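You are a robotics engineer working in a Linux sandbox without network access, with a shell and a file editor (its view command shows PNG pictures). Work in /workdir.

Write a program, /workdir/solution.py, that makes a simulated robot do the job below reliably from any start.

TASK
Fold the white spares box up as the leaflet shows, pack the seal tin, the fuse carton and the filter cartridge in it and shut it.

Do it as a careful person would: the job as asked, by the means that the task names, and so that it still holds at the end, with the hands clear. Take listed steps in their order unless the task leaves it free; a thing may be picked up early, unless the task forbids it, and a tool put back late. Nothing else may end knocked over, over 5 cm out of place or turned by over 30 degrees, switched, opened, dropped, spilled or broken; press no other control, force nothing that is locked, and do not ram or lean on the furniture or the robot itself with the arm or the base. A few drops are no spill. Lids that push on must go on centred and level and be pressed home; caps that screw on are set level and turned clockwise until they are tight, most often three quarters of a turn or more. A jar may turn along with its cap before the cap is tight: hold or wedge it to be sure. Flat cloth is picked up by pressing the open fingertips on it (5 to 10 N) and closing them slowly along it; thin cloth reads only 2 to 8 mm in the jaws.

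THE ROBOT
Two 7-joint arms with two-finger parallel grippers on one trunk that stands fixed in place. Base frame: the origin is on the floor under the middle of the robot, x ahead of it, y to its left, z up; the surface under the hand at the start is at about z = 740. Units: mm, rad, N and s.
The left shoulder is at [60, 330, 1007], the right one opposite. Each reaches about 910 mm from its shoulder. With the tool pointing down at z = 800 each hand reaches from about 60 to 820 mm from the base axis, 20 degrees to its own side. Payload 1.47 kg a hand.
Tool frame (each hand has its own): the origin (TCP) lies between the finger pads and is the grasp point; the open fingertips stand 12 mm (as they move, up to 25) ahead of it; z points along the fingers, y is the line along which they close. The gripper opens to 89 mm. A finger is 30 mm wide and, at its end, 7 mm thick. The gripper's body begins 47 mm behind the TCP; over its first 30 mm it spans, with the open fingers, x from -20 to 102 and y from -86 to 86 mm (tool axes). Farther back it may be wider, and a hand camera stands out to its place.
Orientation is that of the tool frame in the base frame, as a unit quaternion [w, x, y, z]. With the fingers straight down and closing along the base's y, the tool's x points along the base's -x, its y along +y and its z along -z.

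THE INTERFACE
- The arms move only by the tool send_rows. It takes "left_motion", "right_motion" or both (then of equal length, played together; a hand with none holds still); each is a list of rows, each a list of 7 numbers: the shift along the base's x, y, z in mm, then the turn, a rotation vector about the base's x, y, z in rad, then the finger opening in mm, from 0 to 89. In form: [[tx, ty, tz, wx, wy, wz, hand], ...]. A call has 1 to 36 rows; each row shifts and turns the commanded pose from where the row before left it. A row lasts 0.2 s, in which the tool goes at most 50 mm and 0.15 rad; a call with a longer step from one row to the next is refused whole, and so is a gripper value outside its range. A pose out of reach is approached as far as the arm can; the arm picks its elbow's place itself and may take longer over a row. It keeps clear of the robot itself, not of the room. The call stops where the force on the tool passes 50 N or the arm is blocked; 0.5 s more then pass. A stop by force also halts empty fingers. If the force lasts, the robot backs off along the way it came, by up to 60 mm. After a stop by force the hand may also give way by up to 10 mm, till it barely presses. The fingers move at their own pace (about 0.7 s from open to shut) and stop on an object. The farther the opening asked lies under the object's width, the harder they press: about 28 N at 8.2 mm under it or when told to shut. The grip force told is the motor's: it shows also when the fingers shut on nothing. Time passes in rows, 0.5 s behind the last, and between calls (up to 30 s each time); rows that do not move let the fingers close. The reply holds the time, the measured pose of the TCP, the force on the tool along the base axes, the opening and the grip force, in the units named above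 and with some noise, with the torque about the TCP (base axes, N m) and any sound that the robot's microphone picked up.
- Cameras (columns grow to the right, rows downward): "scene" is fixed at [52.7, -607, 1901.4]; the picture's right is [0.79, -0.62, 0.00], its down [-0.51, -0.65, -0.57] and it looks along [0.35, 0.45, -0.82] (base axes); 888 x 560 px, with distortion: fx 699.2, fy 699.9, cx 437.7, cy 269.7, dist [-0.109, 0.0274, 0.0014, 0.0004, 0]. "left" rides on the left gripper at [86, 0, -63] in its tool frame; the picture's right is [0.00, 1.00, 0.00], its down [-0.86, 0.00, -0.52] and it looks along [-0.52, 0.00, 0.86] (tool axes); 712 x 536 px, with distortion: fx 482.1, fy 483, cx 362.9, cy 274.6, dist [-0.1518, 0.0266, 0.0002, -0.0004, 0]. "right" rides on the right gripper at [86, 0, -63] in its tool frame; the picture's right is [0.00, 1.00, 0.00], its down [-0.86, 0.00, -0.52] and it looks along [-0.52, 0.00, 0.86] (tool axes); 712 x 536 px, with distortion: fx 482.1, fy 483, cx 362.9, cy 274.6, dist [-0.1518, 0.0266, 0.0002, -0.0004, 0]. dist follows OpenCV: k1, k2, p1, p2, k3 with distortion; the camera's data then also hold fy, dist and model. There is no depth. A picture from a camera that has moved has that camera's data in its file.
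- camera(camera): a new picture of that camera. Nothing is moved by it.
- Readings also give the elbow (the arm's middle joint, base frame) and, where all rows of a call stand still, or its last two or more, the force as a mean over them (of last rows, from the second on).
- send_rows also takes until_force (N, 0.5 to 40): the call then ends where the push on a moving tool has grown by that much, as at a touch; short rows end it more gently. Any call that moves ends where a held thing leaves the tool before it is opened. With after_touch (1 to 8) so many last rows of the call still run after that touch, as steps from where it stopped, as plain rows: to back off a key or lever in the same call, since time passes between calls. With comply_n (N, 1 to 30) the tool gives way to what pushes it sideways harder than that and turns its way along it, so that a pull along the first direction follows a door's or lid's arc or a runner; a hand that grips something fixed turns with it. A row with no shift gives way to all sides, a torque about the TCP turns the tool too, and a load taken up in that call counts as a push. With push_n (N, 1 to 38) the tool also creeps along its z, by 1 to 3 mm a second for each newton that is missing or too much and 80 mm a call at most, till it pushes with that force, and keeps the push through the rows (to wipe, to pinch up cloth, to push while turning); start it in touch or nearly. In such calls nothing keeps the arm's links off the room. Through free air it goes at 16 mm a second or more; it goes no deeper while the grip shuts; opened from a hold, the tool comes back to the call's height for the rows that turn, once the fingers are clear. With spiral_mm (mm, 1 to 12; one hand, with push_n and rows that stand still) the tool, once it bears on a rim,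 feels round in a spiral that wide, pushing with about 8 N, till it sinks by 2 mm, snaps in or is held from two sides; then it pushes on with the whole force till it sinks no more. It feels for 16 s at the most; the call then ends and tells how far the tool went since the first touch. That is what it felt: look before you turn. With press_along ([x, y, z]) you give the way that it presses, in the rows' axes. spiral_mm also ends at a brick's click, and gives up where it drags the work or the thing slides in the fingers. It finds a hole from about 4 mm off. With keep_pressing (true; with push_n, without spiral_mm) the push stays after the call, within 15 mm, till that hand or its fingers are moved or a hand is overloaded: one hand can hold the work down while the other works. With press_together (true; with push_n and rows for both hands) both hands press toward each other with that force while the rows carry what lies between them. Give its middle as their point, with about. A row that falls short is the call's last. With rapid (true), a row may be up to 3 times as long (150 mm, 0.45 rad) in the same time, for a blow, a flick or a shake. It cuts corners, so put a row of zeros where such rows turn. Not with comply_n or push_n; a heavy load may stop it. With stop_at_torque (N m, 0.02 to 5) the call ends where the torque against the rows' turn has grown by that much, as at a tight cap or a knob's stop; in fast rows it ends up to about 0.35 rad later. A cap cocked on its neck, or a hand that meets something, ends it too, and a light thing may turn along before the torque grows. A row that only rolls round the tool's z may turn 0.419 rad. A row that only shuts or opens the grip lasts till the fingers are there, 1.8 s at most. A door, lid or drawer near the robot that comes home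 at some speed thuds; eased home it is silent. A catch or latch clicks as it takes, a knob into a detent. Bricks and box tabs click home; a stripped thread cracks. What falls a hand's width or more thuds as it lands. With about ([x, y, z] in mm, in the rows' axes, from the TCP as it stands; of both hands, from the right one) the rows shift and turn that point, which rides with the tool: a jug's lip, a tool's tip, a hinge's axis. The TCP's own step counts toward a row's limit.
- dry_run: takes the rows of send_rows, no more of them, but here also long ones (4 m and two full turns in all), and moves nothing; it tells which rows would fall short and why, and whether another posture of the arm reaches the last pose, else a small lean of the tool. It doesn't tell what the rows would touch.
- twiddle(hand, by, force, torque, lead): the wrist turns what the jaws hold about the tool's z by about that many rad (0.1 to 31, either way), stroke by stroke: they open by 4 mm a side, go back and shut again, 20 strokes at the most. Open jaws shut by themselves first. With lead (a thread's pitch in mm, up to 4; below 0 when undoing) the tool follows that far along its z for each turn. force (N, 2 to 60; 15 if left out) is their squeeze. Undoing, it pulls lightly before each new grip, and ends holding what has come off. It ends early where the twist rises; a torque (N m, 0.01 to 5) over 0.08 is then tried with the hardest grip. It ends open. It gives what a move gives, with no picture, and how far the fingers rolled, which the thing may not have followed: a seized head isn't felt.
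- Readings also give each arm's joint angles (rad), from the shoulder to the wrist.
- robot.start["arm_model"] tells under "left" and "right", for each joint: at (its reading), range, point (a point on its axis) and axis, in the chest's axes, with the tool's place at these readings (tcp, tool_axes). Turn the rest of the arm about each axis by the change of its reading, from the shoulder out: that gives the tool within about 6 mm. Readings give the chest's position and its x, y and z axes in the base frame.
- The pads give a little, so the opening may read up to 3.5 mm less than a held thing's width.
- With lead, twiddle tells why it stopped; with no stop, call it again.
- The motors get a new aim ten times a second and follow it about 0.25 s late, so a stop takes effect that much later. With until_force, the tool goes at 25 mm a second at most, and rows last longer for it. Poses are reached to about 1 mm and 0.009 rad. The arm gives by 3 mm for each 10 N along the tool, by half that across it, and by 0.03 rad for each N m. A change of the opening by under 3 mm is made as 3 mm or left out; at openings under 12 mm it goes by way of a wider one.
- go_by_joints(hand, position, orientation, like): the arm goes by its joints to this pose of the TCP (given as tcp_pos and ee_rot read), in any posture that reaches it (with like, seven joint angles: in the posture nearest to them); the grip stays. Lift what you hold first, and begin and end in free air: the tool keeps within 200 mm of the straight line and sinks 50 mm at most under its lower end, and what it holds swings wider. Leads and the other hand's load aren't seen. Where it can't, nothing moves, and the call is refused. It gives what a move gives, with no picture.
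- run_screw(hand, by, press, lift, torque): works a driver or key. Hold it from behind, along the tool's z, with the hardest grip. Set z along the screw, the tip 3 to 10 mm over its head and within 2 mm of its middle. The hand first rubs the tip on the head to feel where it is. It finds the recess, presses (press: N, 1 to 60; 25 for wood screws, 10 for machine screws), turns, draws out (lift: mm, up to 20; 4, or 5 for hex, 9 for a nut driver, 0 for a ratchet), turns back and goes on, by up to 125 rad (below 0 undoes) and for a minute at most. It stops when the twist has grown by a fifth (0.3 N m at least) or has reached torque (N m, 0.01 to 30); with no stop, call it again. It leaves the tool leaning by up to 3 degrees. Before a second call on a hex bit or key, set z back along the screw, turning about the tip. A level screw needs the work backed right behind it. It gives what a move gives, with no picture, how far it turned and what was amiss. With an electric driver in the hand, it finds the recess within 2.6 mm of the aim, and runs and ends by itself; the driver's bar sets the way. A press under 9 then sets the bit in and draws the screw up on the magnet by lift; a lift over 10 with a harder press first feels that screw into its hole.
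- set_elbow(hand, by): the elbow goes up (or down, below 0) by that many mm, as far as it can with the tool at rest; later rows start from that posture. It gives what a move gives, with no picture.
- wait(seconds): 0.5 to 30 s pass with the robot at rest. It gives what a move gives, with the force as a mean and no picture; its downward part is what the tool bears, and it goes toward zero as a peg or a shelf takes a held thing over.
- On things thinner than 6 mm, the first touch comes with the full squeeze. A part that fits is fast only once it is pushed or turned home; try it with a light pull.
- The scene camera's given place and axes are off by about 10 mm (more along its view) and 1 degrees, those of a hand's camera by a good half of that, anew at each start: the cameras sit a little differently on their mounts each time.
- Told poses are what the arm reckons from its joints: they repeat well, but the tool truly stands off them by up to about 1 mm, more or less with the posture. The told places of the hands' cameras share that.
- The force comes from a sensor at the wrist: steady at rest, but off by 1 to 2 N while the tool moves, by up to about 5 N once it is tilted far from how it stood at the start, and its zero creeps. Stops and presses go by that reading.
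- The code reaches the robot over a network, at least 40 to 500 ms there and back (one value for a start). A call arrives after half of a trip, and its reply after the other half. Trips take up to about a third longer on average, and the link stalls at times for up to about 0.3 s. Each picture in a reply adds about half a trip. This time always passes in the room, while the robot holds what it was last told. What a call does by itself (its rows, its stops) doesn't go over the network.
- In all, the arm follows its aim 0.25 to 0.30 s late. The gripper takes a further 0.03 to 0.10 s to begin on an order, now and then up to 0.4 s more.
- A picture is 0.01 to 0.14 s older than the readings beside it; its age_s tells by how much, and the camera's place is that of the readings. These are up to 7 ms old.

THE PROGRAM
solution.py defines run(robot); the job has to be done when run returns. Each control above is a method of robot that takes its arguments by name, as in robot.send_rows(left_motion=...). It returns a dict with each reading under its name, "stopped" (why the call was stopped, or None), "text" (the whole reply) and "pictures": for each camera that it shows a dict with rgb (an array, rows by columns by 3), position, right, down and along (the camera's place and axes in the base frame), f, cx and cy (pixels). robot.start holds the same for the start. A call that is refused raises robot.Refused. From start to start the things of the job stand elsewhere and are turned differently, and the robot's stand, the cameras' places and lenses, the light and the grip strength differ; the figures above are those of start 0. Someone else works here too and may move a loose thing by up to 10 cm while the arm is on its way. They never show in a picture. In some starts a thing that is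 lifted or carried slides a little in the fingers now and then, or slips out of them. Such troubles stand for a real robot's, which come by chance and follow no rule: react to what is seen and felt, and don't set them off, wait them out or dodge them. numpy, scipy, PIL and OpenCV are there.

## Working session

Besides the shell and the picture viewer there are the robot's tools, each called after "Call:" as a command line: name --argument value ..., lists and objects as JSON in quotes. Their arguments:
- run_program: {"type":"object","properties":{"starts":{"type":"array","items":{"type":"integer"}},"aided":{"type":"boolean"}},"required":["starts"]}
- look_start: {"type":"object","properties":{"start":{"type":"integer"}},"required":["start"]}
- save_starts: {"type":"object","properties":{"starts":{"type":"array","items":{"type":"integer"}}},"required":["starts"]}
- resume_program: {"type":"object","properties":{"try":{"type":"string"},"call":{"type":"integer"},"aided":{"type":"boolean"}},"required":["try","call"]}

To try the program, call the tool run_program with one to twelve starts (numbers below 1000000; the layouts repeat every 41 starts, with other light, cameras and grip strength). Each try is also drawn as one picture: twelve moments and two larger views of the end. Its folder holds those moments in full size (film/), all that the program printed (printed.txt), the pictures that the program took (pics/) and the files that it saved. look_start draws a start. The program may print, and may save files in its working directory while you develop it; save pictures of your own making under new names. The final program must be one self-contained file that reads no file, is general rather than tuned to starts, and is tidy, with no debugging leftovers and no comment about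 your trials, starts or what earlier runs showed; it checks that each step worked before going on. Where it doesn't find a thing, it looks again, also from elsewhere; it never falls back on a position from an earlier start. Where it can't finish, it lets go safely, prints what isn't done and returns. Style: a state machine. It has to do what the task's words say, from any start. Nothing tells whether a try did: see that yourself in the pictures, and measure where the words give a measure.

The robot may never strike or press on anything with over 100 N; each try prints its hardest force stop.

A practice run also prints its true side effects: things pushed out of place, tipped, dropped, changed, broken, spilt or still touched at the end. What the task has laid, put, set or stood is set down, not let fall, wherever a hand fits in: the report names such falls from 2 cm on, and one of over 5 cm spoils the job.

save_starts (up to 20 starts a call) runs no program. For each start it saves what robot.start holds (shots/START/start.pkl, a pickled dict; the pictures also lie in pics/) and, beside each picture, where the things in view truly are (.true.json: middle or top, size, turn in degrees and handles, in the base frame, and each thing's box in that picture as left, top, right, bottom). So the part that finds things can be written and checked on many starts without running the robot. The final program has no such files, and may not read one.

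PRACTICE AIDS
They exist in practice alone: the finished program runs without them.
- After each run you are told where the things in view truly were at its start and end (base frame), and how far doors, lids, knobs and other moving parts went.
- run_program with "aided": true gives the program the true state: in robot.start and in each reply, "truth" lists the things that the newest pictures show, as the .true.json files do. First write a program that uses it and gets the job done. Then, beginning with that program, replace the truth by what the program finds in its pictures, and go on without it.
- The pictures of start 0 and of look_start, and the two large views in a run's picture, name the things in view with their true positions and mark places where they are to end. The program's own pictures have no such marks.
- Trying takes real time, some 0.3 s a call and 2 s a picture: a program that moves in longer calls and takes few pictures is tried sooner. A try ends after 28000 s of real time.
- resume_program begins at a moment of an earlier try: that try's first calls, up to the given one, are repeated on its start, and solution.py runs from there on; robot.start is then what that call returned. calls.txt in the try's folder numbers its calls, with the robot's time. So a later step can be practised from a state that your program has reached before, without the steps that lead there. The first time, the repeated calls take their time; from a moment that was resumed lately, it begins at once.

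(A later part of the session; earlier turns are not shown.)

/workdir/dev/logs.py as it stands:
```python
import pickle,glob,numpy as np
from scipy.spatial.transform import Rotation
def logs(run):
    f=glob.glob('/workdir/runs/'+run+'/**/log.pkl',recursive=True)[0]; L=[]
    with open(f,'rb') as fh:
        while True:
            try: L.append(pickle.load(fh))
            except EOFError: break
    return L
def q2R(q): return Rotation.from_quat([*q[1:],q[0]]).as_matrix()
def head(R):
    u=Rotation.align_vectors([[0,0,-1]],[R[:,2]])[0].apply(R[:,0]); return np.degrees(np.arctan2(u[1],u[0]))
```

Call:
run_program --starts '[26,27,28,29,14,15,1,65]' --aided true

```text
start 26: the program ran to its end; ended at 653 s after 327 calls; force stops 0; side effects: none; picture: runs/088_start26/film.png
truly, at the start (base frame, mm): white spares box middle [539.0, 55.0, 741.0], turned -92.0 degrees; seal tin middle [623.0, -129.0, 750.0], turned 12.0 degrees; white spares box inside top [541.0, 55.0, 743.0], turned -92.0 degrees; fuse carton middle [494.0, -146.0, 750.0], turned -100.0 degrees; filter cartridge middle [582.0, -306.0, 750.0], turned 65.0 degrees; white spares box front wall middle [447.0, 59.0, 741.0], turned to -0.0 degrees (shut 90.0, open 0.0); white spares box wall top middle [418.0, 60.0, 741.0], turned to -0.0 degrees (shut 90.0, open 0.0); white spares box left front ear middle [451.0, 166.0, 741.0], turned to -0.0 degrees (shut 90.0, open 0.0); white spares box inner wall middle [390.0, 61.0, 741.0], turned to -0.0 degrees (shut 90.0, open 0.0); white spares box left side middle [543.0, 163.0, 741.0], turned to -0.0 degrees (shut 90.0, open 0.0); white spares box right front ear middle [443.0, -48.0, 741.0], turned to -0.0 degrees (shut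 90.0, open 0.0); white spares box right side middle [535.0, -52.0, 741.0], turned to -0.0 degrees (shut 90.0, open 0.0); white spares box back wall middle [631.0, 52.0, 741.0], turned to -0.0 degrees (shut 90.0, open 0.0); white spares box left back ear middle [635.0, 159.0, 741.0], turned to 0.0 degrees (shut 90.0, open 0.0); worn seal middle [522.0, 288.0, 745.0], turned 90.0 degrees; white spares box right back ear middle [627.0, -55.0, 741.0], turned to 0.0 degrees (shut 90.0, open 0.0)
truly, at the end (base frame, mm): white spares box middle [506.0, -62.0, 741.0], turned -1.0 degrees; white spares box inside top [506.0, -60.0, 743.0], turned -1.0 degrees; knurled piston nut middle [592.0, 413.0, 872.0], turned -90.0 degrees; follower plate middle [592.0, 413.0, 858.0], turned 90.0 degrees; new seal middle [592.0, 413.0, 820.0], turned 90.0 degrees; grease tub middle [332.0, -620.0, 764.0], turned -90.0 degrees; scrap tray middle [592.0, 553.0, 754.0], turned -90.0 degrees
truly, parts that move: white spares box front wall turns from 90 (shut) to 0 (open) degrees: -0 at the start, -0.1 to 90.5 on the way, 89.6 at the end; white spares box wall top turns from 90 (shut) to 0 (open) degrees: -0 at the start, -0.1 to 82.8 on the way, 79.6 at the end; white spares box left front ear turns from 90 (shut) to 0 (open) degrees: -0 at the start, -25.6 to 154.4 on the way, 89.6 at the end; white spares box inner wall turns from 90 (shut) to 0 (open) degrees: -0 at the start, -0 to 110.6 on the way, 100.8 at the end; white spares box left side turns from 90 (shut) to 0 (open) degrees: -0 at the start, -0 to 146.4 on the way, 89.2 at the end; white spares box right front ear turns from 90 (shut) to 0 (open) degrees: -0 at the start, -20.2 to 155.4 on the way, 89.6 at the end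; white spares box right side turns from 90 (shut) to 0 (open) degrees: -0 at the start, -0 to 144.3 on the way, 89.2 at the end; white spares box back wall turns from 90 (shut) to 0 (open) degrees: -0 at the start, -0.7 to 90.5 on the way, 87.5 at the end
The box is folded, packed and shut.

start 27: the program ran to its end; ended at 706 s after 347 calls; force stops 0; side effects: none; picture: runs/088_start27/film.png
truly, at the start (base frame, mm): white spares box middle [505.0, 71.0, 741.0], turned -64.0 degrees; seal tin middle [393.0, -173.0, 750.0], turned -160.0 degrees; white spares box inside top [506.0, 71.0, 743.0], turned -64.0 degrees; fuse carton middle [570.0, -185.0, 750.0], turned 12.0 degrees; filter cartridge middle [650.0, -107.0, 750.0], turned 90.0 degrees; white spares box left side middle [459.0, 167.0, 741.0], turned to -0.0 degrees (shut 90.0, open 0.0); white spares box left front ear middle [375.0, 127.0, 741.0], turned to -0.0 degrees (shut 90.0, open 0.0); white spares box right front ear middle [468.0, -66.0, 741.0], turned to -0.0 degrees (shut 90.0, open 0.0); white spares box left back ear middle [542.0, 207.0, 741.0], turned to 0.0 degrees (shut 90.0, open 0.0); white spares box front wall middle [422.0, 31.0, 741.0], turned to -0.0 degrees (shut 90.0, open 0.0); white spares box wall top middle [396.0, 18.0, 741.0], turned to -0.0 degrees (shut 90.0, open 0.0); white spares box back wall middle [588.0, 110.0, 741.0], turned to -0.0 degrees (shut 90.0, open 0.0); white spares box inner wall middle [370.0, 6.0, 741.0], turned to -0.0 degrees (shut 90.0, open 0.0); white spares box right side middle [551.0, -26.0, 741.0], turned to -0.0 degrees (shut 90.0, open 0.0); white spares box left lid wing middle [628.0, 236.0, 741.0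], turned to 0.0 degrees (shut 90.0, open 0.0); white spares box lid middle [667.0, 148.0, 741.0], turned to -0.0 degrees (shut 90.0, open 0.0)
truly, at the end (base frame, mm): white spares box middle [467.0, 22.0, 741.0], turned 1.0 degrees; knurled piston nut middle [542.0, 513.0, 872.0], turned -90.0 degrees; follower plate middle [542.0, 513.0, 858.0], turned 90.0 degrees; new seal middle [542.0, 513.0, 847.0], turned 90.0 degrees; guide ring middle [542.0, 513.0, 834.0], turned 90.0 degrees; new seal middle [542.0, 513.0, 820.0], turned 90.0 degrees; grease tub middle [282.0, -520.0, 764.0], turned -90.0 degrees; worn seal middle [472.0, 388.0, 745.0], turned 90.0 degrees; worn seal middle [562.0, 388.0, 745.0], turned 90.0 degrees; care caddy middle [462.0, -645.0, 750.0], turned -90.0 degrees; oil bottle middle [282.0, -668.0, 785.0], turned -90.0 degrees
truly, parts that move: white spares box left side turns from 90 (shut) to 0 (open) degrees: -0 at the start, -0 to 146.1 on the way, 89.2 at the end; white spares box left front ear turns from 90 (shut) to 0 (open) degrees: -0 at the start, -24.7 to 154 on the way, 89.6 at the end; white spares box right front ear turns from 90 (shut) to 0 (open) degrees: -0 at the start, -20.5 to 155.1 on the way, 89.6 at the end; white spares box left back ear turns from 90 (shut) to 0 (open) degrees: 0 at the start, -24.6 to 153.9 on the way, 89.5 at the end; white spares box front wall turns from 90 (shut) to 0 (open) degrees: -0 at the start, -0.1 to 90.5 on the way, 89.5 at the end; white spares box wall top turns from 90 (shut) to 0 (open) degrees: -0 at the start, -0 to 94.7 on the way, 85.9 at the end; white spares box back wall turns from 90 (shut) to 0 (open) degrees: -0 at the start, -0.6 to 90.5 on the way, 87.5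 at the end; white spares box inner wall turns from 90 (shut) to 0 (open) degrees: -0 at the start, -0 to 109.8 on the way, 94.5 at the end
The box is folded, packed and shut.

start 28: the program ran to its end; ended at 636 s after 388 calls; force stops 1, the hardest at 58 N; side effects: none; picture: runs/088_start28/film.png
truly, at the start (base frame, mm): white spares box middle [569.0, 183.0, 741.0], turned -95.0 degrees; seal tin middle [451.0, -93.0, 750.0], turned 156.0 degrees; white spares box inside top [570.0, 183.0, 743.0], turned -95.0 degrees; fuse carton middle [642.0, -60.0, 750.0], turned 148.0 degrees; filter cartridge middle [610.0, -160.0, 750.0], turned -14.0 degrees; white spares box wall top middle [448.0, 193.0, 741.0], turned to -0.0 degrees (shut 90.0, open 0.0); white spares box inner wall middle [419.0, 196.0, 741.0], turned to -0.0 degrees (shut 90.0, open 0.0); white spares box front wall middle [477.0, 191.0, 741.0], turned to -0.0 degrees (shut 90.0, open 0.0); white spares box right front ear middle [467.0, 84.0, 741.0], turned to -0.0 degrees (shut 90.0, open 0.0); white spares box left front ear middle [485.0, 298.0, 741.0], turned to -0.0 degrees (shut 90.0, open 0.0); white spares box right side middle [560.0, 76.0, 741.0], turned to -0.0 degrees (shut 90.0, open 0.0); box leaflet middle [839.0, -216.0, 873.0], turned -85.0 degrees; white spares box left side middle [578.0, 290.0, 741.0], turned to -0.0 degrees (shut 90.0, open 0.0); white spares box back wall middle [661.0, 175.0, 741.0], turned to -0.0 degrees (shut 90.0, open 0.0); white spares box right back ear middle [651.0, 69.0, 741.0], turned to 0.0 degrees (shut 90.0, open 0.0); worn seal middle [522.0, 388.0, 745.0], turned 90.0 degrees
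truly, at the end (base frame, mm): white spares box middle [521.0, 50.0, 741.0], turned -1.0 degrees; seal tin middle [464.0, 10.0, 753.0], turned -110.0 degrees; white spares box inside top [521.0, 52.0, 743.0], turned -1.0 degrees; fuse carton middle [518.0, 3.0, 753.0], turned 178.0 degrees; filter cartridge middle [579.0, 5.0, 753.0], turned 51.0 degrees; white spares box lid flap middle [526.0, 265.0, 855.0], turned to 49.4 degrees (shut 90.0, open 0.0); knurled piston nut middle [592.0, 513.0, 872.0], turned -90.0 degrees; follower plate middle [592.0, 513.0, 858.0], turned 90.0 degrees; new seal middle [592.0, 513.0, 847.0], turned 90.0 degrees; grease tub middle [332.0, -520.0, 764.0], turned -90.0 degrees; guide ring middle [592.0, 513.0, 834.0], turned 90.0 degrees; white spares box left lid wing middle [449.0, 207.0, 815.0], turned to 96.1 degrees (shut 90.0, open 0.0); new seal middle [592.0, 513.0, 820.0], turned 90.0 degrees; worn seal middle [522.0, 388.0, 745.0], turned 90.0 degrees; white spares box lid middle [524.0, 214.0, 798.0], turned to 11.7 degrees (shut 90.0, open 0.0); oil bottle middle [332.0, -668.0, 785.0], turned -90.0 degrees
truly, parts that move: white spares box wall top turns from 90 (shut) to 0 (open) degrees: -0 at the start, -0 to 80.9 on the way, 41.2 at the end; white spares box inner wall turns from 90 (shut) to 0 (open) degrees: -0 at the start, -0.1 to 128 on the way, 65 at the end; white spares box front wall turns from 90 (shut) to 0 (open) degrees: -0 at the start, -0.1 to 90.6 on the way, 58.3 at the end; white spares box right front ear turns from 90 (shut) to 0 (open) degrees: -0 at the start, -20.3 to 156.3 on the way, 79.2 at the end; white spares box left front ear turns from 90 (shut) to 0 (open) degrees: -0 at the start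, -26 to 153.4 on the way, 78.5 at the end; white spares box right side turns from 90 (shut) to 0 (open) degrees: -0 at the start, -0.1 to 144.5 on the way, 79.7 at the end; white spares box left side turns from 90 (shut) to 0 (open) degrees: -0 at the start, -0 to 146.5 on the way, 78.7 at the end; white spares box back wall turns from 90 (shut) to 0 (open) degrees: -0 at the start, -0.6 to 78 on the way, 23.9 at the end
Not done: shutting the lid.

start 29: the program ran to its end; ended at 765 s after 433 calls; force stops 0; side effects: none; picture: runs/088_start29/film.png
truly, at the start (base frame, mm): white spares box middle [490.0, 116.0, 741.0], turned -72.0 degrees; seal tin middle [606.0, -88.0, 750.0], turned -31.0 degrees; white spares box inside top [492.0, 116.0, 743.0], turned -72.0 degrees; fuse carton middle [472.0, -134.0, 750.0], turned -1.0 degrees; filter cartridge middle [528.0, -67.0, 750.0], turned 17.0 degrees; white spares box left side middle [457.0, 218.0, 741.0], turned to -0.0 degrees (shut 90.0, open 0.0); white spares box left back ear middle [544.0, 246.0, 741.0], turned to 0.0 degrees (shut 90.0, open 0.0); white spares box back wall middle [578.0, 145.0, 741.0], turned to -0.0 degrees (shut 90.0, open 0.0); white spares box left front ear middle [369.0, 189.0, 741.0], turned to -0.0 degrees (shut 90.0, open 0.0); white spares box front wall middle [403.0, 87.0, 741.0], turned to -0.0 degrees (shut 90.0, open 0.0); box leaflet middle [812.0, -177.0, 873.0], turned -91.0 degrees; white spares box left lid wing middle [634.0, 264.0, 741.0], turned to 0.0 degrees (shut 90.0, open 0.0); white spares box wall top middle [375.0, 78.0, 741.0], turned to -0.0 degrees (shut 90.0, open 0.0); white spares box lid middle [661.0, 172.0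, 741.0], turned to -0.0 degrees (shut 90.0, open 0.0); white spares box inner wall middle [348.0, 69.0, 741.0], turned to -0.0 degrees (shut 90.0, open 0.0); white spares box right side middle [524.0, 14.0, 741.0], turned to -0.0 degrees (shut 90.0, open 0.0)
truly, at the end (base frame, mm): white spares box middle [466.0, 21.0, 741.0], turned 0.0 degrees; knurled piston nut middle [542.0, 563.0, 872.0], turned -90.0 degrees; follower plate middle [542.0, 563.0, 858.0], turned 90.0 degrees; new seal middle [542.0, 563.0, 847.0], turned 90.0 degrees; guide ring middle [542.0, 563.0, 834.0], turned 90.0 degrees; grease tub middle [282.0, -470.0, 764.0], turned -90.0 degrees; new seal middle [542.0, 563.0, 820.0], turned 90.0 degrees; worn seal middle [472.0, 438.0, 745.0], turned 90.0 degrees; care caddy middle [462.0, -595.0, 750.0], turned -90.0 degrees; oil bottle middle [282.0, -618.0, 785.0], turned -90.0 degrees; worn seal middle [562.0, 438.0, 745.0], turned 90.0 degrees
truly, parts that move: white spares box left side turns from 90 (shut) to 0 (open) degrees: -0 at the start, -0 to 146.3 on the way, 89.3 at the end; white spares box left back ear turns from 90 (shut) to 0 (open) degrees: 0 at the start, -25.3 to 152 on the way, 89.5 at the end; white spares box back wall turns from 90 (shut) to 0 (open) degrees: -0 at the start, -0.6 to 90.5 on the way, 87.5 at the end; white spares box left front ear turns from 90 (shut) to 0 (open) degrees: -0 at the start, -25.3 to 153.2 on the way, 89.6 at the end; white spares box front wall turns from 90 (shut) to 0 (open) degrees: -0 at the start, -0.1 to 90.5 on the way, 89.5 at the end; white spares box left lid wing turns from 90 (shut) to 0 (open) degrees: 0 at the start, -0.1 to 172 on the way, 97.5 at the end; white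 spares box wall top turns from 90 (shut) to 0 (open) degrees: -0 at the start, -0 to 97.4 on the way, 86.3 at the end; white spares box lid turns from 90 (shut) to 0 (open) degrees: -0 at the start, -0.2 to 92.4 on the way, 92.4 at the end
The box is folded, packed and shut.

start 14: the program ran to its end; ended at 567 s after 308 calls; force stops 0; side effects: none; picture: runs/088_start14/film.png
truly, at the start (base frame, mm): white spares box middle [530.0, 95.0, 741.0], turned -65.0 degrees; seal tin middle [486.0, -126.0, 750.0], turned 81.0 degrees; white spares box inside top [532.0, 95.0, 743.0], turned -65.0 degrees; fuse carton middle [680.0, -90.0, 750.0], turned -43.0 degrees; filter cartridge middle [630.0, -275.0, 750.0], turned 164.0 degrees; white spares box left front ear middle [401.0, 152.0, 741.0], turned to -0.0 degrees (shut 90.0, open 0.0); white spares box left side middle [485.0, 192.0, 741.0], turned to -0.0 degrees (shut 90.0, open 0.0); white spares box front wall middle [447.0, 55.0, 741.0], turned to -0.0 degrees (shut 90.0, open 0.0); white spares box wall top middle [421.0, 43.0, 741.0], turned to -0.0 degrees (shut 90.0, open 0.0); white spares box left back ear middle [568.0, 230.0, 741.0], turned to 0.0 degrees (shut 90.0, open 0.0); white spares box inner wall middle [395.0, 31.0, 741.0], turned to -0.0 degrees (shut 90.0, open 0.0); white spares box right front ear middle [492.0, -42.0, 741.0], turned to -0.0 degrees (shut 90.0, open 0.0); white spares box back wall middle [614.0, 134.0, 741.0], turned to -0.0 degrees (shut 90.0, open 0.0); worn seal middle [572.0, 338.0, 745.0], turned 90.0 degrees; white spares box left lid wing middle [654.0, 259.0, 741.0], turned to 0.0 degrees (shut 90.0, open 0.0); white spares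 box right side middle [576.0, -2.0, 741.0], turned to -0.0 degrees (shut 90.0, open 0.0)
truly, at the end (base frame, mm): white spares box middle [559.0, -8.0, 741.0], turned -1.0 degrees; knurled piston nut middle [642.0, 463.0, 872.0], turned -90.0 degrees; follower plate middle [642.0, 463.0, 858.0], turned 90.0 degrees; grease tub middle [382.0, -570.0, 764.0], turned -90.0 degrees; new seal middle [642.0, 463.0, 847.0], turned 90.0 degrees; guide ring middle [642.0, 463.0, 834.0], turned 90.0 degrees; new seal middle [642.0, 463.0, 820.0], turned 90.0 degrees; worn seal middle [572.0, 338.0, 745.0], turned 90.0 degrees
truly, parts that move: white spares box left front ear turns from 90 (shut) to 0 (open) degrees: -0 at the start, -25.7 to 155.2 on the way, 89.6 at the end; white spares box left side turns from 90 (shut) to 0 (open) degrees: -0 at the start, -0 to 146.4 on the way, 89.2 at the end; white spares box front wall turns from 90 (shut) to 0 (open) degrees: -0 at the start, -0.1 to 90.5 on the way, 89.6 at the end; white spares box wall top turns from 90 (shut) to 0 (open) degrees: -0 at the start, -0.1 to 81.1 on the way, 77.1 at the end; white spares box left back ear turns from 90 (shut) to 0 (open) degrees: 0 at the start, -25.7 to 154.8 on the way, 89.7 at the end; white spares box inner wall turns from 90 (shut) to 0 (open) degrees: -0 at the start, -0 to 110.7 on the way, 101.9 at the end; white spares box right front ear turns from 90 (shut) to 0 (open) degrees: -0 at the start, -17.9 to 156.1 on the way, 89.6 at the end; white spares box back wall turns from 90 (shut) to 0 (open) degrees: -0 at the start, -0.3 to 90.5 on the way, 87.5 at the end
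The box is folded, packed and shut.

start 15: the program ran to its end; ended at 691 s after 314 calls; force stops 0; side effects: none; picture: runs/088_start15/film.png
truly, at the start (base frame, mm): white spares box middle [441.0, 52.0, 741.0], turned -100.0 degrees; seal tin middle [482.0, -196.0, 750.0], turned 169.0 degrees; white spares box inside top [443.0, 51.0, 743.0], turned -100.0 degrees; fuse carton middle [320.0, -130.0, 750.0], turned 36.0 degrees; filter cartridge middle [574.0, -186.0, 750.0], turned 169.0 degrees; white spares box left side middle [461.0, 157.0, 741.0], turned to -0.0 degrees (shut 90.0, open 0.0); white spares box left front ear middle [370.0, 174.0, 741.0], turned to -0.0 degrees (shut 90.0, open 0.0); knurled piston nut middle [492.0, 413.0, 872.0], turned -90.0 degrees; follower plate middle [492.0, 413.0, 858.0], turned 90.0 degrees; white spares box left back ear middle [551.0, 140.0, 741.0], turned to 0.0 degrees (shut 90.0, open 0.0); white spares box front wall middle [350.0, 68.0, 741.0], turned to -0.0 degrees (shut 90.0, open 0.0); worn seal middle [422.0, 288.0, 745.0], turned 90.0 degrees; new seal middle [492.0, 413.0, 847.0], turned 90.0 degrees; white spares box wall top middle [322.0, 74.0, 741.0], turned to -0.0 degrees (shut 90.0, open 0.0); worn seal middle [512.0, 288.0, 745.0], turned 90.0 degrees; guide ring middle [492.0, 413.0, 834.0], turned 90.0 degrees
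truly, at the end (base frame, mm): white spares box middle [471.0, -48.0, 741.0], turned 0.0 degrees; white spares box inside top [471.0, -47.0, 743.0], turned 0.0 degrees; knurled piston nut middle [492.0, 413.0, 872.0], turned -90.0 degrees; follower plate middle [492.0, 413.0, 858.0], turned 90.0 degrees; new seal middle [492.0, 413.0, 847.0], turned 90.0 degrees; guide ring middle [492.0, 413.0, 834.0], turned 90.0 degrees; new seal middle [492.0, 413.0, 820.0], turned 90.0 degrees; worn seal middle [422.0, 288.0, 745.0], turned 90.0 degrees; scrap tray middle [492.0, 553.0, 754.0], turned -90.0 degrees; worn seal middle [512.0, 288.0, 745.0], turned 90.0 degrees; grease tub middle [232.0, -620.0, 764.0], turned -90.0 degrees
truly, parts that move: white spares box left side turns from 90 (shut) to 0 (open) degrees: -0 at the start, -0 to 145.8 on the way, 89.3 at the end; white spares box left front ear turns from 90 (shut) to 0 (open) degrees: -0 at the start, -24 to 157.1 on the way, 89.6 at the end; white spares box left back ear turns from 90 (shut) to 0 (open) degrees: 0 at the start, -24 to 155.4 on the way, 89.4 at the end; white spares box front wall turns from 90 (shut) to 0 (open) degrees: -0 at the start, -0.1 to 90.5 on the way, 89.5 at the end; white spares box wall top turns from 90 (shut) to 0 (open) degrees: -0 at the start, -0 to 92.8 on the way, 87.4 at the end; white spares box right side turns from 90 (shut) to 0 (open) degrees: -0 at the start, -0 to 146.7 on the way, 89.3 at the end; white spares box right back ear turns from 90 (shut) to 0 (open) degrees: 0 at the start, -26.3 to 154.9 on the way, 89.4 at the end; white spares box back wall turns from 90 (shut) to 0 (open) degrees: -0 at the start, -0.7 to 90.5 on the way, 87.5 at the end
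The box is folded, packed and shut.

start 1: the program ran to its end; ended at 629 s after 323 calls; force stops 0; side effects: none; picture: runs/088_start1/film.png
truly, at the start (base frame, mm): white spares box middle [456.0, 159.0, 741.0], turned -104.0 degrees; seal tin middle [355.0, -111.0, 750.0], turned -165.0 degrees; white spares box inside top [457.0, 158.0, 743.0], turned -104.0 degrees; fuse carton middle [629.0, -131.0, 750.0], turned 78.0 degrees; filter cartridge middle [553.0, -98.0, 750.0], turned -35.0 degrees; white spares box front wall middle [366.0, 181.0, 741.0], turned to -0.0 degrees (shut 90.0, open 0.0); white spares box wall top middle [338.0, 188.0, 741.0], turned to -0.0 degrees (shut 90.0, open 0.0); white spares box left front ear middle [392.0, 285.0, 741.0], turned to -0.0 degrees (shut 90.0, open 0.0); white spares box left side middle [482.0, 262.0, 741.0], turned to -0.0 degrees (shut 90.0, open 0.0); white spares box inner wall middle [310.0, 195.0, 741.0], turned to -0.0 degrees (shut 90.0, open 0.0); white spares box right front ear middle [340.0, 77.0, 741.0], turned to -0.0 degrees (shut 90.0, open 0.0); white spares box back wall middle [545.0, 136.0, 741.0], turned to -0.0 degrees (shut 90.0, open 0.0); white spares box right side middle [429.0, 55.0, 741.0], turned to -0.0 degrees (shut 90.0, open 0.0); white spares box left back ear middle [571.0, 240.0, 741.0], turned to 0.0 degrees (shut 90.0, open 0.0); white spares box right back ear middle [518.0, 32.0, 741.0], turned to 0.0 degrees (shut 90.0, open 0.0); white spares box right lid wing middle [609.0, 21.0, 741.0], turned to 0.0 degrees (shut 90.0, open 0.0)
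truly, at the end (base frame, mm): white spares box middle [471.0, 22.0, 741.0], turned 0.0 degrees; knurled piston nut middle [542.0, 563.0, 872.0], turned -90.0 degrees; follower plate middle [542.0, 563.0, 858.0], turned 90.0 degrees; new seal middle [542.0, 563.0, 847.0], turned 90.0 degrees; guide ring middle [542.0, 563.0, 834.0], turned 90.0 degrees; grease tub middle [282.0, -470.0, 764.0], turned -90.0 degrees; new seal middle [542.0, 563.0, 820.0], turned 90.0 degrees; worn seal middle [472.0, 438.0, 745.0], turned 90.0 degrees; care caddy middle [462.0, -595.0, 750.0], turned -90.0 degrees; oil bottle middle [282.0, -618.0, 785.0], turned -90.0 degrees; worn seal middle [562.0, 438.0, 745.0], turned 90.0 degrees
truly, parts that move: white spares box front wall turns from 90 (shut) to 0 (open) degrees: -0 at the start, -0.1 to 90.5 on the way, 89.5 at the end; white spares box wall top turns from 90 (shut) to 0 (open) degrees: -0 at the start, -0 to 90.4 on the way, 84.1 at the end; white spares box left front ear turns from 90 (shut) to 0 (open) degrees: -0 at the start, -22.5 to 153.8 on the way, 89.6 at the end; white spares box left side turns from 90 (shut) to 0 (open) degrees: -0 at the start, -0 to 145.2 on the way, 89.2 at the end; white spares box inner wall turns from 90 (shut) to 0 (open) degrees: -0 at the start, -0 to 109.7 on the way, 96.3 at the end; white spares box right front ear turns from 90 (shut) to 0 (open) degrees: -0 at the start, -24.1 to 155.4 on the way, 89.6 at the end; white spares box back wall turns from 90 (shut) to 0 (open) degrees: -0 at the start, -0.6 to 90.5 on the way, 87.5 at the end; white spares box right side turns from 90 (shut) to 0 (open) degrees: -0 at the start, -0.1 to 145.8 on the way, 89.2 at the end
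The box is folded, packed and shut.

start 65: the program ran to its end; ended at 754 s after 445 calls; force stops 0; side effects: none; picture: runs/088_start65/film.png
truly, at the start (base frame, mm): white spares box middle [420.0, 84.0, 741.0], turned -108.0 degrees; seal tin middle [621.0, -193.0, 750.0], turned 154.0 degrees; white spares box inside top [422.0, 84.0, 743.0], turned -108.0 degrees; fuse carton middle [512.0, -194.0, 750.0], turned -94.0 degrees; filter cartridge middle [378.0, -111.0, 750.0], turned 116.0 degrees; white spares box back wall middle [508.0, 56.0, 741.0], turned to -0.0 degrees (shut 90.0, open 0.0); white spares box left back ear middle [541.0, 158.0, 741.0], turned to 0.0 degrees (shut 90.0, open 0.0); white spares box lid middle [591.0, 29.0, 741.0], turned to -0.0 degrees (shut 90.0, open 0.0); white spares box left side middle [454.0, 186.0, 741.0], turned to -0.0 degrees (shut 90.0, open 0.0); white spares box left lid wing middle [623.0, 119.0, 741.0], turned to 0.0 degrees (shut 90.0, open 0.0); white spares box right back ear middle [475.0, -46.0, 741.0], turned to 0.0 degrees (shut 90.0, open 0.0); white spares box right side middle [387.0, -18.0, 741.0], turned to -0.0 degrees (shut 90.0, open 0.0); white spares box right lid wing middle [564.0, -63.0, 741.0], turned to 0.0 degrees (shut 90.0, open 0.0); white spares box front wall middle [333.0, 113.0, 741.0], turned to -0.0 degrees (shut 90.0, open 0.0); white spares box lid flap middle [669.0, 3.0, 741.0], turned to 0.0 degrees (shut 90.0, open 0.0); white spares box left front ear middle [366.0, 215.0, 741.0], turned to -0.0 degrees (shut 90.0, open 0.0)
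truly, at the end (base frame, mm): white spares box middle [473.0, 22.0, 741.0], turned 0.0 degrees; knurled piston nut middle [542.0, 513.0, 872.0], turned -90.0 degrees; follower plate middle [542.0, 513.0, 858.0], turned 90.0 degrees; new seal middle [542.0, 513.0, 847.0], turned 90.0 degrees; guide ring middle [542.0, 513.0, 834.0], turned 90.0 degrees; new seal middle [542.0, 513.0, 820.0], turned 90.0 degrees; grease tub middle [282.0, -520.0, 764.0], turned -90.0 degrees; worn seal middle [472.0, 388.0, 745.0], turned 90.0 degrees; worn seal middle [562.0, 388.0, 745.0], turned 90.0 degrees; care caddy middle [462.0, -645.0, 750.0], turned -90.0 degrees; oil bottle middle [282.0, -668.0, 785.0], turned -90.0 degrees
truly, parts that move: white spares box back wall turns from 90 (shut) to 0 (open) degrees: -0 at the start, -0.5 to 90.5 on the way, 87.5 at the end; white spares box left back ear turns from 90 (shut) to 0 (open) degrees: 0 at the start, -23.5 to 153.1 on the way, 89.5 at the end; white spares box lid turns from 90 (shut) to 0 (open) degrees: -0 at the start, -0.7 to 92.3 on the way, 92.3 at the end; white spares box left side turns from 90 (shut) to 0 (open) degrees: -0 at the start, -0 to 145.6 on the way, 89.2 at the end; white spares box left lid wing turns from 90 (shut) to 0 (open) degrees: 0 at the start, 0 to 172 on the way, 97.5 at the end; white spares box right back ear turns from 90 (shut) to 0 (open) degrees: 0 at the start, -21.9 to 154.7 on the way, 89.5 at the end; white spares box right side turns from 90 (shut) to 0 (open) degrees: -0 at the start, -0.1 to 145 on the way, 89.2 at the end; white spares box right lid wing turns from 90 (shut) to 0 (open) degrees: 0 at the start, -0.1 to 172 on the way, 98.5 at the end
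The box is folded, packed and shut.
```

```bash
cd /workdir; for d in runs/088_*; do echo "== $d"; grep -v '^plan' $d/dbg.txt | awk '{printf "%s ", $1}'; echo; done; cat runs/088_start28/dbg.txt | grep -v '^plan' | cut -c1-170; grep -h -B1 -A1 'Trouble' runs/088_start{29,65}/dbg.txt | cut -c1-170
```

```text
== runs/088_start1
survey drag inspect_tray drag inspect_tray raise_sides inspect_tray fold_ears inspect_tray raise_front inspect_tray heard roll_front inspect_tray pack pack pack pack turn_tray inspect_lid crease inspect_lid raise_lid close_lid tuck_lid inspect_shut The 
== runs/088_start14
survey drag inspect_tray raise_sides inspect_tray fold_ears inspect_tray raise_front inspect_tray heard roll_front inspect_tray pack pack pack pack turn_tray inspect_lid crease inspect_lid raise_lid close_lid tuck_lid inspect_shut The 
== runs/088_start15
survey drag inspect_tray raise_sides inspect_tray fold_ears inspect_tray raise_front inspect_tray heard roll_front inspect_tray pack pack pack pack turn_tray inspect_lid crease inspect_lid raise_lid close_lid tuck_lid inspect_shut The 
== runs/088_start26
survey drag inspect_tray drag inspect_tray raise_sides inspect_tray fold_ears inspect_tray raise_front inspect_tray heard roll_front inspect_tray pack pack pack pack turn_tray inspect_lid crease inspect_lid raise_lid close_lid tuck_lid inspect_shut The 
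== runs/088_start27
survey drag inspect_tray drag inspect_tray drag inspect_tray raise_sides inspect_tray fold_ears inspect_tray raise_front inspect_tray heard roll_front inspect_tray pack pack pack pack turn_tray inspect_lid crease inspect_lid raise_lid close_lid tuck_lid inspect_shut The 
== runs/088_start28
survey drag inspect_tray drag inspect_tray raise_sides inspect_tray fold_ears inspect_tray Trouble inspect_tray raise_front inspect_tray heard roll_front inspect_tray pack pack pack pack turn_tray inspect_lid crease inspect_lid raise_lid STOP close_lid Trouble inspect_shut Trouble inspect_shut Trouble inspect_shut Trouble inspect_shut Trouble inspect_shut Trouble Giving Not 
== runs/088_start29
survey drag inspect_tray drag inspect_tray drag inspect_tray drag inspect_tray drag inspect_tray drag inspect_tray drag inspect_tray drag inspect_tray raise_sides inspect_tray fold_ears inspect_tray raise_front inspect_tray heard roll_front inspect_tray pack pack pack pack turn_tray inspect_lid crease inspect_lid raise_lid close_lid tuck_lid inspect_shut The 
== runs/088_start65
survey drag inspect_tray drag inspect_tray drag inspect_tray drag inspect_tray drag inspect_tray drag inspect_tray drag inspect_tray drag inspect_tray drag inspect_tray raise_sides inspect_tray fold_ears inspect_tray raise_front inspect_tray heard roll_front inspect_tray pack pack pack pack turn_tray inspect_lid crease inspect_lid raise_lid close_lid tuck_lid inspect_shut The 
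survey #13 t28 err -0,-1,0.2 @569,183,-5
drag #25 t47  @521,142,-2
inspect_tray #30 t53 err 2,-1,0.1 
drag #42 t72  @508,133,0
inspect_tray #47 t77 err 1,-1,-0.2 
raise_sides #80 t137  LBE=-10 LFE=-10 LS=77 RBE=-7 RFE=-7 RS=75 @508,134,0
inspect_tray #87 t146 err 2,-0,0.0 @508,133,0
fold_ears #120 t212  LBE=79 LFE=80 RBE=80 RFE=81 RS=76
inspect_tray #123 t219 err 4,-1,0.0 @506,134,0
Trouble in inspect_tray: it found no way there; nothing moved
inspect_tray #133 t240 err 3,-1,0.0 
raise_front #157 t284  FW=42 IW=29 LS=75 RS=74 WT=10 @509,133,0
inspect_tray #163 t292 err 3,-0,-0.2 FW=41 @506,134,0
   heard #183 click, click ['press_tabs', 'shift']
roll_front #185 t336  FW=90 IW=98 LFE=90 LS=89 RFE=90 RS=89 WT=81 @506,133,0
inspect_tray #190 t345 err 2,1,-0.1 
pack #203 t366  
pack #216 t385  
pack #228 t406  
pack #228 t406  
turn_tray #235 t422  IW=100 WT=79 @507,21,90
inspect_lid #240 t427 err 2,1,-0.3 
crease #277 t500  LLW=101 LF=50 RLW=98 @510,22,90
inspect_lid #284 t508 err 1,1,-0.2 @509,21,90
raise_lid #294 t529  BW=12 FW=52 IW=66 LFE=82 LLW=96 LS=88 lid=12 RFE=83 RS=82 WT=44 @510,22,91
   STOP #301 stopped in row 17 (left hand): the force on the tool passed its limit at 58 N (the reading ['close_lid', 'bring_lid_over']
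close_lid #301 t551  BW=43 FW=58 IW=82 LBE=86 LFE=112 LS=90 lid=15 RBE=86 RFE=118 RS=89 WT=39 @520,17,89 TILT58
Trouble in close_lid: the arm was stopped stopped in row 17 (left hand): the force on the tool passed its limit at 58 N (the readings are from after the stop); the comman
inspect_shut #317 t568 err -11,-28,0.8 BW=24 IW=65 LBE=80 LFE=78 LS=79 lid=12 LF=49 RBE=80 RFE=88 RS=80 WT=41 @521,50,89
Trouble in inspect_shut: the box is not to be seen
inspect_shut #332 t583 err -9,-26,0.1 
Trouble in inspect_shut: the box is not where it was left
inspect_shut #347 t597 err -6,-27,4.4 
Trouble in inspect_shut: the box is not where it was left
inspect_shut #362 t611 err -6,-27,4.4 RFE=79
Trouble in inspect_shut: the box is not to be seen
inspect_shut #377 t625 err -6,-27,4.4 
Trouble in inspect_shut: the box is not to be seen
Giving up at inspect_shut.
Not done: shutting the lid.
```

```bash
cd /workdir; python dev/log.py 088_start28 284 302 | cut -c1-230; for s in 088_start1 088_start14 088_start26; do python dev/log.py $s 230 400 | grep -E 'raise_lid|swing_lid|pinch' | cut -c1-150; echo; done
```

```text
285 t513 raise_lid.travel |l 214,68,62 f=1,1,0 w30.0 |r -63,-55,70 f=0,0,0 w31.6   | 
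286 t514 raise_lid.pinch_front |r -62,-55,30 f=0,0,-0 w31.6   | 
287 t516 raise_lid.pinch_front |r -63,-55,31 f=-0,-0,0 w9.7   | IW=102 @509,23,90 tin@475,13,13 cart@509,59,13 cart@544,9,13
288 t518 raise_lid.swing_lid |l 173,72,22 f=1,1,1 w30.0   | 
289 t519 raise_lid.swing_lid |l 174,73,22 f=2,3,1 w2.8   | LLW=97 WT=78 @510,22,89 tin@476,12,13 cart@510,58,13 cart@545,9,13
290 t524 raise_lid.swing_lid |l 152,72,70 f=-2,1,0 w2.8   | BW=17 IW=108 LBE=80 LLW=96 lid=17 RS=88 WT=72 @508,25,89 TILT2 tin@475,15,16 cart@509,61,16 cart@544,11,14
291 t526 raise_lid.swing_lid |l 153,72,69 f=0,1,0 w30.0   | BW=12 lid=13 @507,23,90 tin@474,12,16 cart@508,59,15 cart@543,9,14
292 t527 raise_lid.swing_lid |l 172,67,126 f=0,1,0 w30.0   | LS=88 @508,22,90 cart@508,58,15
293 t528 unpinch.shift |r -63,-55,31 f=1,1,0 w31.6   | FW=87 IW=90 LFE=89 RFE=89 WT=59 @508,21,90 tin@475,13,13 cart@508,56,13 cart@544,9,13
294 t529 unpinch.shift |r -63,-55,71 f=-0,0,-0 w31.6   | FW=52 IW=66 LBE=79 LFE=82 lid=12 RFE=83 RS=82 WT=44 @510,22,91 tin@476,20,13 cart@510,61,13 cart@546,20,13
295 t534 bring_lid_over.travel |l 273,0,64 f=1,1,1 w0.0 |r -71,-1,72 f=0,0,-0 w40.5   | LS=82
296 t535 hold.shift |r -73,-1,61 f=-1,0,2 w40.7   | LFE=81 RFE=82
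297 t537 hold.press |r -73,-2,55 f=-2,1,9 w40.5   | FW=41 IW=65 LFE=78 RFE=78 WT=49 @511,29,91 tin@477,28,13 cart@511,69,13 cart@547,28,13
298 t541 close_lid.bring_lid_over |l 107,-1,144 f=3,1,1 w0.0   | BW=47 FW=40 IW=68 LFE=87 LS=90 lid=36 RFE=87 WT=56 @512,31,91 TILT9 tin@478,28,23 cart@512,68,29 cart@548,28,22
299 t544 close_lid.bring_lid_over |l 128,-1,11 f=2,1,1 w0.0   | BW=28 LBE=86 lid=20 RBE=86 @513,32,91 TILT10 tin@479,29,24 cart@513,69,32 cart@548,29,24
300 t547 close_lid.bring_lid_over |l 80,-2,36 f=15,2,2 w0.0   | BW=78 FW=41 IW=72 LBE=89 LFE=90 LS=91 lid=16 RBE=89 RFE=90 RS=91 WT=52 @514,34,91 TILT15 tin@480,29,29 cart@514,69,40 cart@549,29,29
301 t551 close_lid.bring_lid_over |l 36,-11,112 f=3,0,2 w0.0 STOP  | BW=43 FW=58 IW=82 LBE=86 LFE=112 LS=90 lid=15 RBE=86 RFE=118 RS=89 WT=39 @520,17,89 TILT58 tin@464,-5,43 cart@522,-6,44 cart@578,-7,43
302 t552 let_go.shift |l 37,-11,111 f=2,1,1 w0.0   | BW=41 FW=59 IW=79 LBE=85 LFE=111 LS=89 RBE=84 RS=88 WT=40 TILT59 tin@464,-4,43
280 t544 raise_lid.travel |l 212,69,62 f=-0,-0,1 w29.5 |r -63,-54,70 f=1,0,-0 w32.0   | 
281 t546 raise_lid.pinch_front |r -62,-56,31 f=1,0,-0 w32.0   | 
282 t547 raise_lid.pinch_front |r -62,-56,31 f=1,0,0 w9.7   | IW=96 @470,24,91 tin@436,13,13 cart@468,61,13 cart@505,11,13
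283 t549 raise_lid.swing_lid |l 174,73,22 f=-0,-0,1 w29.5   | @470,24,90 cart@469,61,13
284 t551 raise_lid.swing_lid |l 175,73,22 f=1,1,1 w2.9   | LLW=97 @471,24,90 tin@437,13,13 cart@470,61,13 cart@506,11,13
285 t556 raise_lid.swing_lid |l 154,74,70 f=1,1,1 w2.9   | BW=27 IW=97 LBE=84 WT=83 @470,25,90 tin@437,14,13 cart@470,62,13 cart@505,11,13
286 t558 raise_lid.swing_lid |l 153,73,69 f=0,-1,1 w29.9   | BW=20 @470,24,90 tin@436,13,13 cart@469,61,13
287 t559 raise_lid.swing_lid |l 173,68,126 f=-0,-1,1 w29.9   | LS=90 tin@437,13,13
288 t561 unpinch.shift |r -62,-56,31 f=1,0,-0 w31.7   | IW=96
289 t562 unpinch.shift |r -62,-55,70 f=1,-0,-0 w31.7   | 

264 t486 raise_lid.travel |l 214,68,61 f=0,-0,-0 w30.1 |r -63,-55,70 f=0,1,-0 w32.0   | 
265 t488 raise_lid.pinch_front |r -63,-56,31 f=0,0,0 w32.0   | 
266 t489 raise_lid.pinch_front |r -63,-56,31 f=0,0,-0 w9.6   | IW=101 @557,-7,89 tin@526,-21,13 cart@560,28,13 cart@596,-23,13
267 t491 raise_lid.swing_lid |l 174,72,23 f=-0,-1,1 w30.1   | 
268 t493 raise_lid.swing_lid |l 174,72,23 f=-1,0,2 w2.9   | LLW=97 tin@526,-20,13
269 t498 raise_lid.swing_lid |l 153,72,69 f=0,1,0 w3.2   | BW=27 IW=102 LLW=98 WT=78 @557,-6,89 tin@527,-20,13
270 t499 raise_lid.swing_lid |l 153,72,69 f=0,-0,-0 w30.1   | BW=19 @557,-7,89 tin@526,-20,13
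271 t500 raise_lid.swing_lid |l 172,67,126 f=1,-0,-0 w30.1   | tin@526,-21,13
272 t502 unpinch.shift |r -63,-56,31 f=0,0,0 w31.7   | WT=77
273 t503 unpinch.shift |r -63,-55,71 f=0,0,0 w31.7   | 

231 t449 turn_tray.pinch_front |r -62,0,31 f=0,0,-0 w32.0   | 
232 t451 turn_tray.pinch_front |r -62,0,31 f=0,-0,-0 w9.5   | IW=98 @508,62,-1 tin@496,92,13 cart@541,59,13 cart@494,24,13
234 t460 unpinch.shift |r -3,-183,31 f=0,0,0 w31.6   | WT=81
235 t461 unpinch.shift |r -3,-183,71 f=0,-0,-0 w31.6   | 
284 t564 raise_lid.travel |l 213,69,61 f=-0,-1,-0 w29.9 |r -63,-54,71 f=0,-1,-0 w31.6   | 
285 t566 raise_lid.pinch_front |r -62,-55,31 f=0,-0,0 w31.6   | 
286 t567 raise_lid.pinch_front |r -63,-55,31 f=0,-1,-0 w9.5   | IW=99 @502,-59,90 tin@472,-71,13 cart@505,-26,13 cart@539,-73,13
287 t570 raise_lid.swing_lid |l 174,73,23 f=0,-0,-0 w29.9   | 
288 t572 raise_lid.swing_lid |l 175,73,22 f=1,0,-0 w2.7   | LLW=97 @502,-59,89 tin@473,-71,13 cart@506,-26,13 cart@540,-73,13
289 t577 raise_lid.swing_lid |l 154,73,69 f=2,2,0 w2.7   | BW=27 IW=101 WT=79 @502,-58,89 tin@472,-70,13 cart@505,-25,13 cart@540,-72,13
290 t579 raise_lid.swing_lid |l 154,72,69 f=-0,-1,-0 w29.9   | BW=19 @501,-58,90 cart@504,-25,13 cart@539,-72,13
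291 t580 raise_lid.swing_lid |l 173,67,126 f=-0,-0,-1 w29.9   | RBE=82 tin@472,-71,13 cart@505,-25,13
292 t582 unpinch.shift |r -62,-55,31 f=0,-0,-0 w31.6   | WT=78
293 t583 unpinch.shift |r -63,-55,71 f=0,-0,0 w31.6   | 
```

```bash
cd /workdir; for s in 088_start29 088_start65 086_start17; do grep -E '^(survey|drag|inspect_tray)' runs/$s/dbg.txt | head -19 | cut -c1-80 | paste - - ; done; python dev/log.py 088_start65 14 75 | grep -E 'slide|hold|drag' | cut -c1-170
```

```text
survey #13 t29 err 0,-0,0.2 @490,116,18	drag #26 t51  @470,119,9
inspect_tray #31 t57 err 0,-0,0.5 	drag #43 t77  @468,119,8
inspect_tray #48 t82 err -0,-0,0.3 	drag #61 t103  @465,119,7
inspect_tray #66 t108 err 1,0,0.4 	drag #79 t129  @463,119,6
inspect_tray #84 t134 err 0,-0,0.2 	drag #96 t153  @462,120,5
inspect_tray #101 t158 err -0,-1,0.1 	drag #113 t177  @461,120,4
inspect_tray #118 t182 err 0,-1,0.4 	drag #130 t201  @460,120,4
inspect_tray #135 t206 err 0,-0,0.0 	drag #147 t225  @459,120,4
inspect_tray #152 t230 err -0,-0,-0.3 	inspect_tray #192 t303 err 0,-1,-0.1 @460,120,4
inspect_tray #232 t385 err 1,0,-0.0 RFE=81	
survey #13 t30 err 2,1,-0.1 @420,84,-18	drag #25 t50  LBE=1 @488,106,-6
inspect_tray #30 t56 err 2,-1,-0.0 	drag #42 t74  @493,109,-3
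inspect_tray #47 t78 err 1,-0,0.3 	drag #60 t97  @494,109,-2
inspect_tray #65 t102 err 2,-0,0.1 	drag #77 t120  @495,109,-2
inspect_tray #82 t125 err 1,-0,0.4 	drag #94 t142  @496,109,-1
inspect_tray #99 t147 err 1,0,-0.2 	drag #110 t164  
inspect_tray #115 t168 err 1,-0,0.0 	drag #127 t186  @497,109,-1
inspect_tray #132 t191 err 1,-0,0.3 	drag #145 t210  
inspect_tray #150 t214 err 1,-0,0.2 	drag #161 t230  
inspect_tray #166 t235 err 1,-1,0.3 	
survey #21 t47 err -0,0,-0.3 @484,144,18	drag #34 t68  @458,156,5
inspect_tray #39 t74 err 0,1,0.0 	drag #51 t93  @450,159,2
inspect_tray #56 t99 err 0,0,0.6 	drag #68 t118  @449,159,2
inspect_tray #73 t124 err 1,0,0.4 	drag #85 t143  @448,159,2
inspect_tray #90 t149 err 1,1,0.1 	drag #103 t170  @447,159,2
inspect_tray #108 t175 err 1,1,-0.2 	drag #120 t194  @446,159,1
inspect_tray #125 t200 err 1,1,0.6 	inspect_tray #166 t274 err 1,1,-0.1 @447,159,2
inspect_tray #206 t358 err 1,1,-0.1 	inspect_tray #235 t411 err 1,0,-0.2 FW=40 @446,160,2
inspect_tray #265 t470 err 2,1,0.1 	
14 t36 drag.travel |l -16,105,26 f=0,-0,0 w0.0 |r 17,-106,24 f=0,-0,0 w0.0   | 
17 t37 hold.shift |l -17,107,12 f=-1,0,0 w0.0   | 
18 t38 hold.press |l -17,107,2 f=-7,-0,16 w0.0   | @421,84,-18
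19 t40 hold.press |l -17,107,2 f=3,0,7 w0.0   | @420,84,-18
20 t41 hold.press |l -17,107,2 f=-4,0,13 w0.0   | 
21 t42 hold.shift |r 16,-107,12 f=0,0,0 w0.0   | 
22 t43 hold.press |r 18,-106,3 f=-3,-4,12 w0.0   | 
23 t44 hold.press |r 18,-106,3 f=2,0,7 w0.0   | 
24 t49 drag.slide |l 14,142,2 f=-4,-5,13 w0.0 |r 111,-51,3 f=-3,-3,11 w0.0   | LBE=1 @488,105,-6
25 t50 slide.release |l 15,144,12 f=-0,0,0 w0.0 |r 113,-48,12 f=0,0,0 w0.0   | @488,106,-6
31 t60 drag.travel |l -5,108,25 f=-0,-1,0 w0.0 |r 6,-108,26 f=0,0,-0 w0.0   | 
34 t61 hold.shift |l -5,108,11 f=-0,-0,0 w0.0   | 
35 t62 hold.press |l -5,108,2 f=-4,1,13 w0.0   | @489,106,-6
36 t64 hold.press |l -5,108,2 f=2,-1,6 w0.0   | 
37 t65 hold.shift |r 5,-109,12 f=0,-0,0 w0.0   | 
38 t66 hold.press |r 6,-109,3 f=-3,-5,13 w0.0   | 
39 t67 hold.press |r 6,-109,3 f=2,2,7 w0.0   | 
40 t69 hold.press |r 6,-109,3 f=-1,-2,12 w0.0   | 
41 t73 drag.slide |l -7,112,2 f=2,-2,9 w0.0 |r 22,-101,3 f=-6,-2,11 w0.0   | @493,109,-3
42 t74 slide.release |l -9,113,10 f=-0,-0,-0 w0.0 |r 25,-102,11 f=-0,-0,0 w0.0   | 
48 t82 drag.travel |l -2,108,25 f=0,-0,1 w0.0 |r 3,-107,25 f=-0,-0,0 w0.0   | 
51 t84 hold.shift |l -3,107,12 f=0,-0,0 w0.0   | 
52 t85 hold.press |l -2,107,2 f=-5,1,13 w0.0   | 
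53 t86 hold.press |l -1,107,2 f=2,-0,7 w0.0   | 
54 t87 hold.press |l -2,107,2 f=-0,-0,11 w0.0   | 
55 t88 hold.shift |r 3,-108,12 f=-0,-0,0 w0.0   | 
56 t90 hold.press |r 3,-107,3 f=-4,-4,14 w0.0   | 
57 t91 hold.press |r 3,-107,3 f=2,2,6 w0.0   | 
58 t92 hold.press |r 3,-107,3 f=-2,-3,13 w0.0   | 
59 t96 drag.slide |l -2,108,2 f=3,-1,9 w0.0 |r 8,-105,3 f=-6,-1,12 w0.0   | @494,109,-2
60 t97 slide.release |l -3,108,10 f=-0,-0,-0 w0.0 |r 12,-107,10 f=0,-0,-0 w0.0   | 
66 t106 drag.travel |l -2,108,26 f=0,-0,-0 w0.0 |r 1,-108,25 f=0,-0,-0 w0.0   | 
69 t108 hold.shift |l -2,108,12 f=-0,-0,-0 w0.0   | 
70 t109 hold.press |l -1,108,1 f=-5,1,14 w0.0   | @495,109,-2
71 t110 hold.press |l -1,108,2 f=3,-1,7 w0.0   | 
72 t111 hold.press |l -1,108,2 f=-2,-0,12 w0.0   | 
73 t112 hold.shift |r 1,-107,13 f=0,-0,0 w0.0   | 
74 t114 hold.press |r 1,-108,3 f=-4,-4,12 w0.0   | 
75 t115 hold.press |r 1,-108,3 f=2,0,7 w0.0   | 
```

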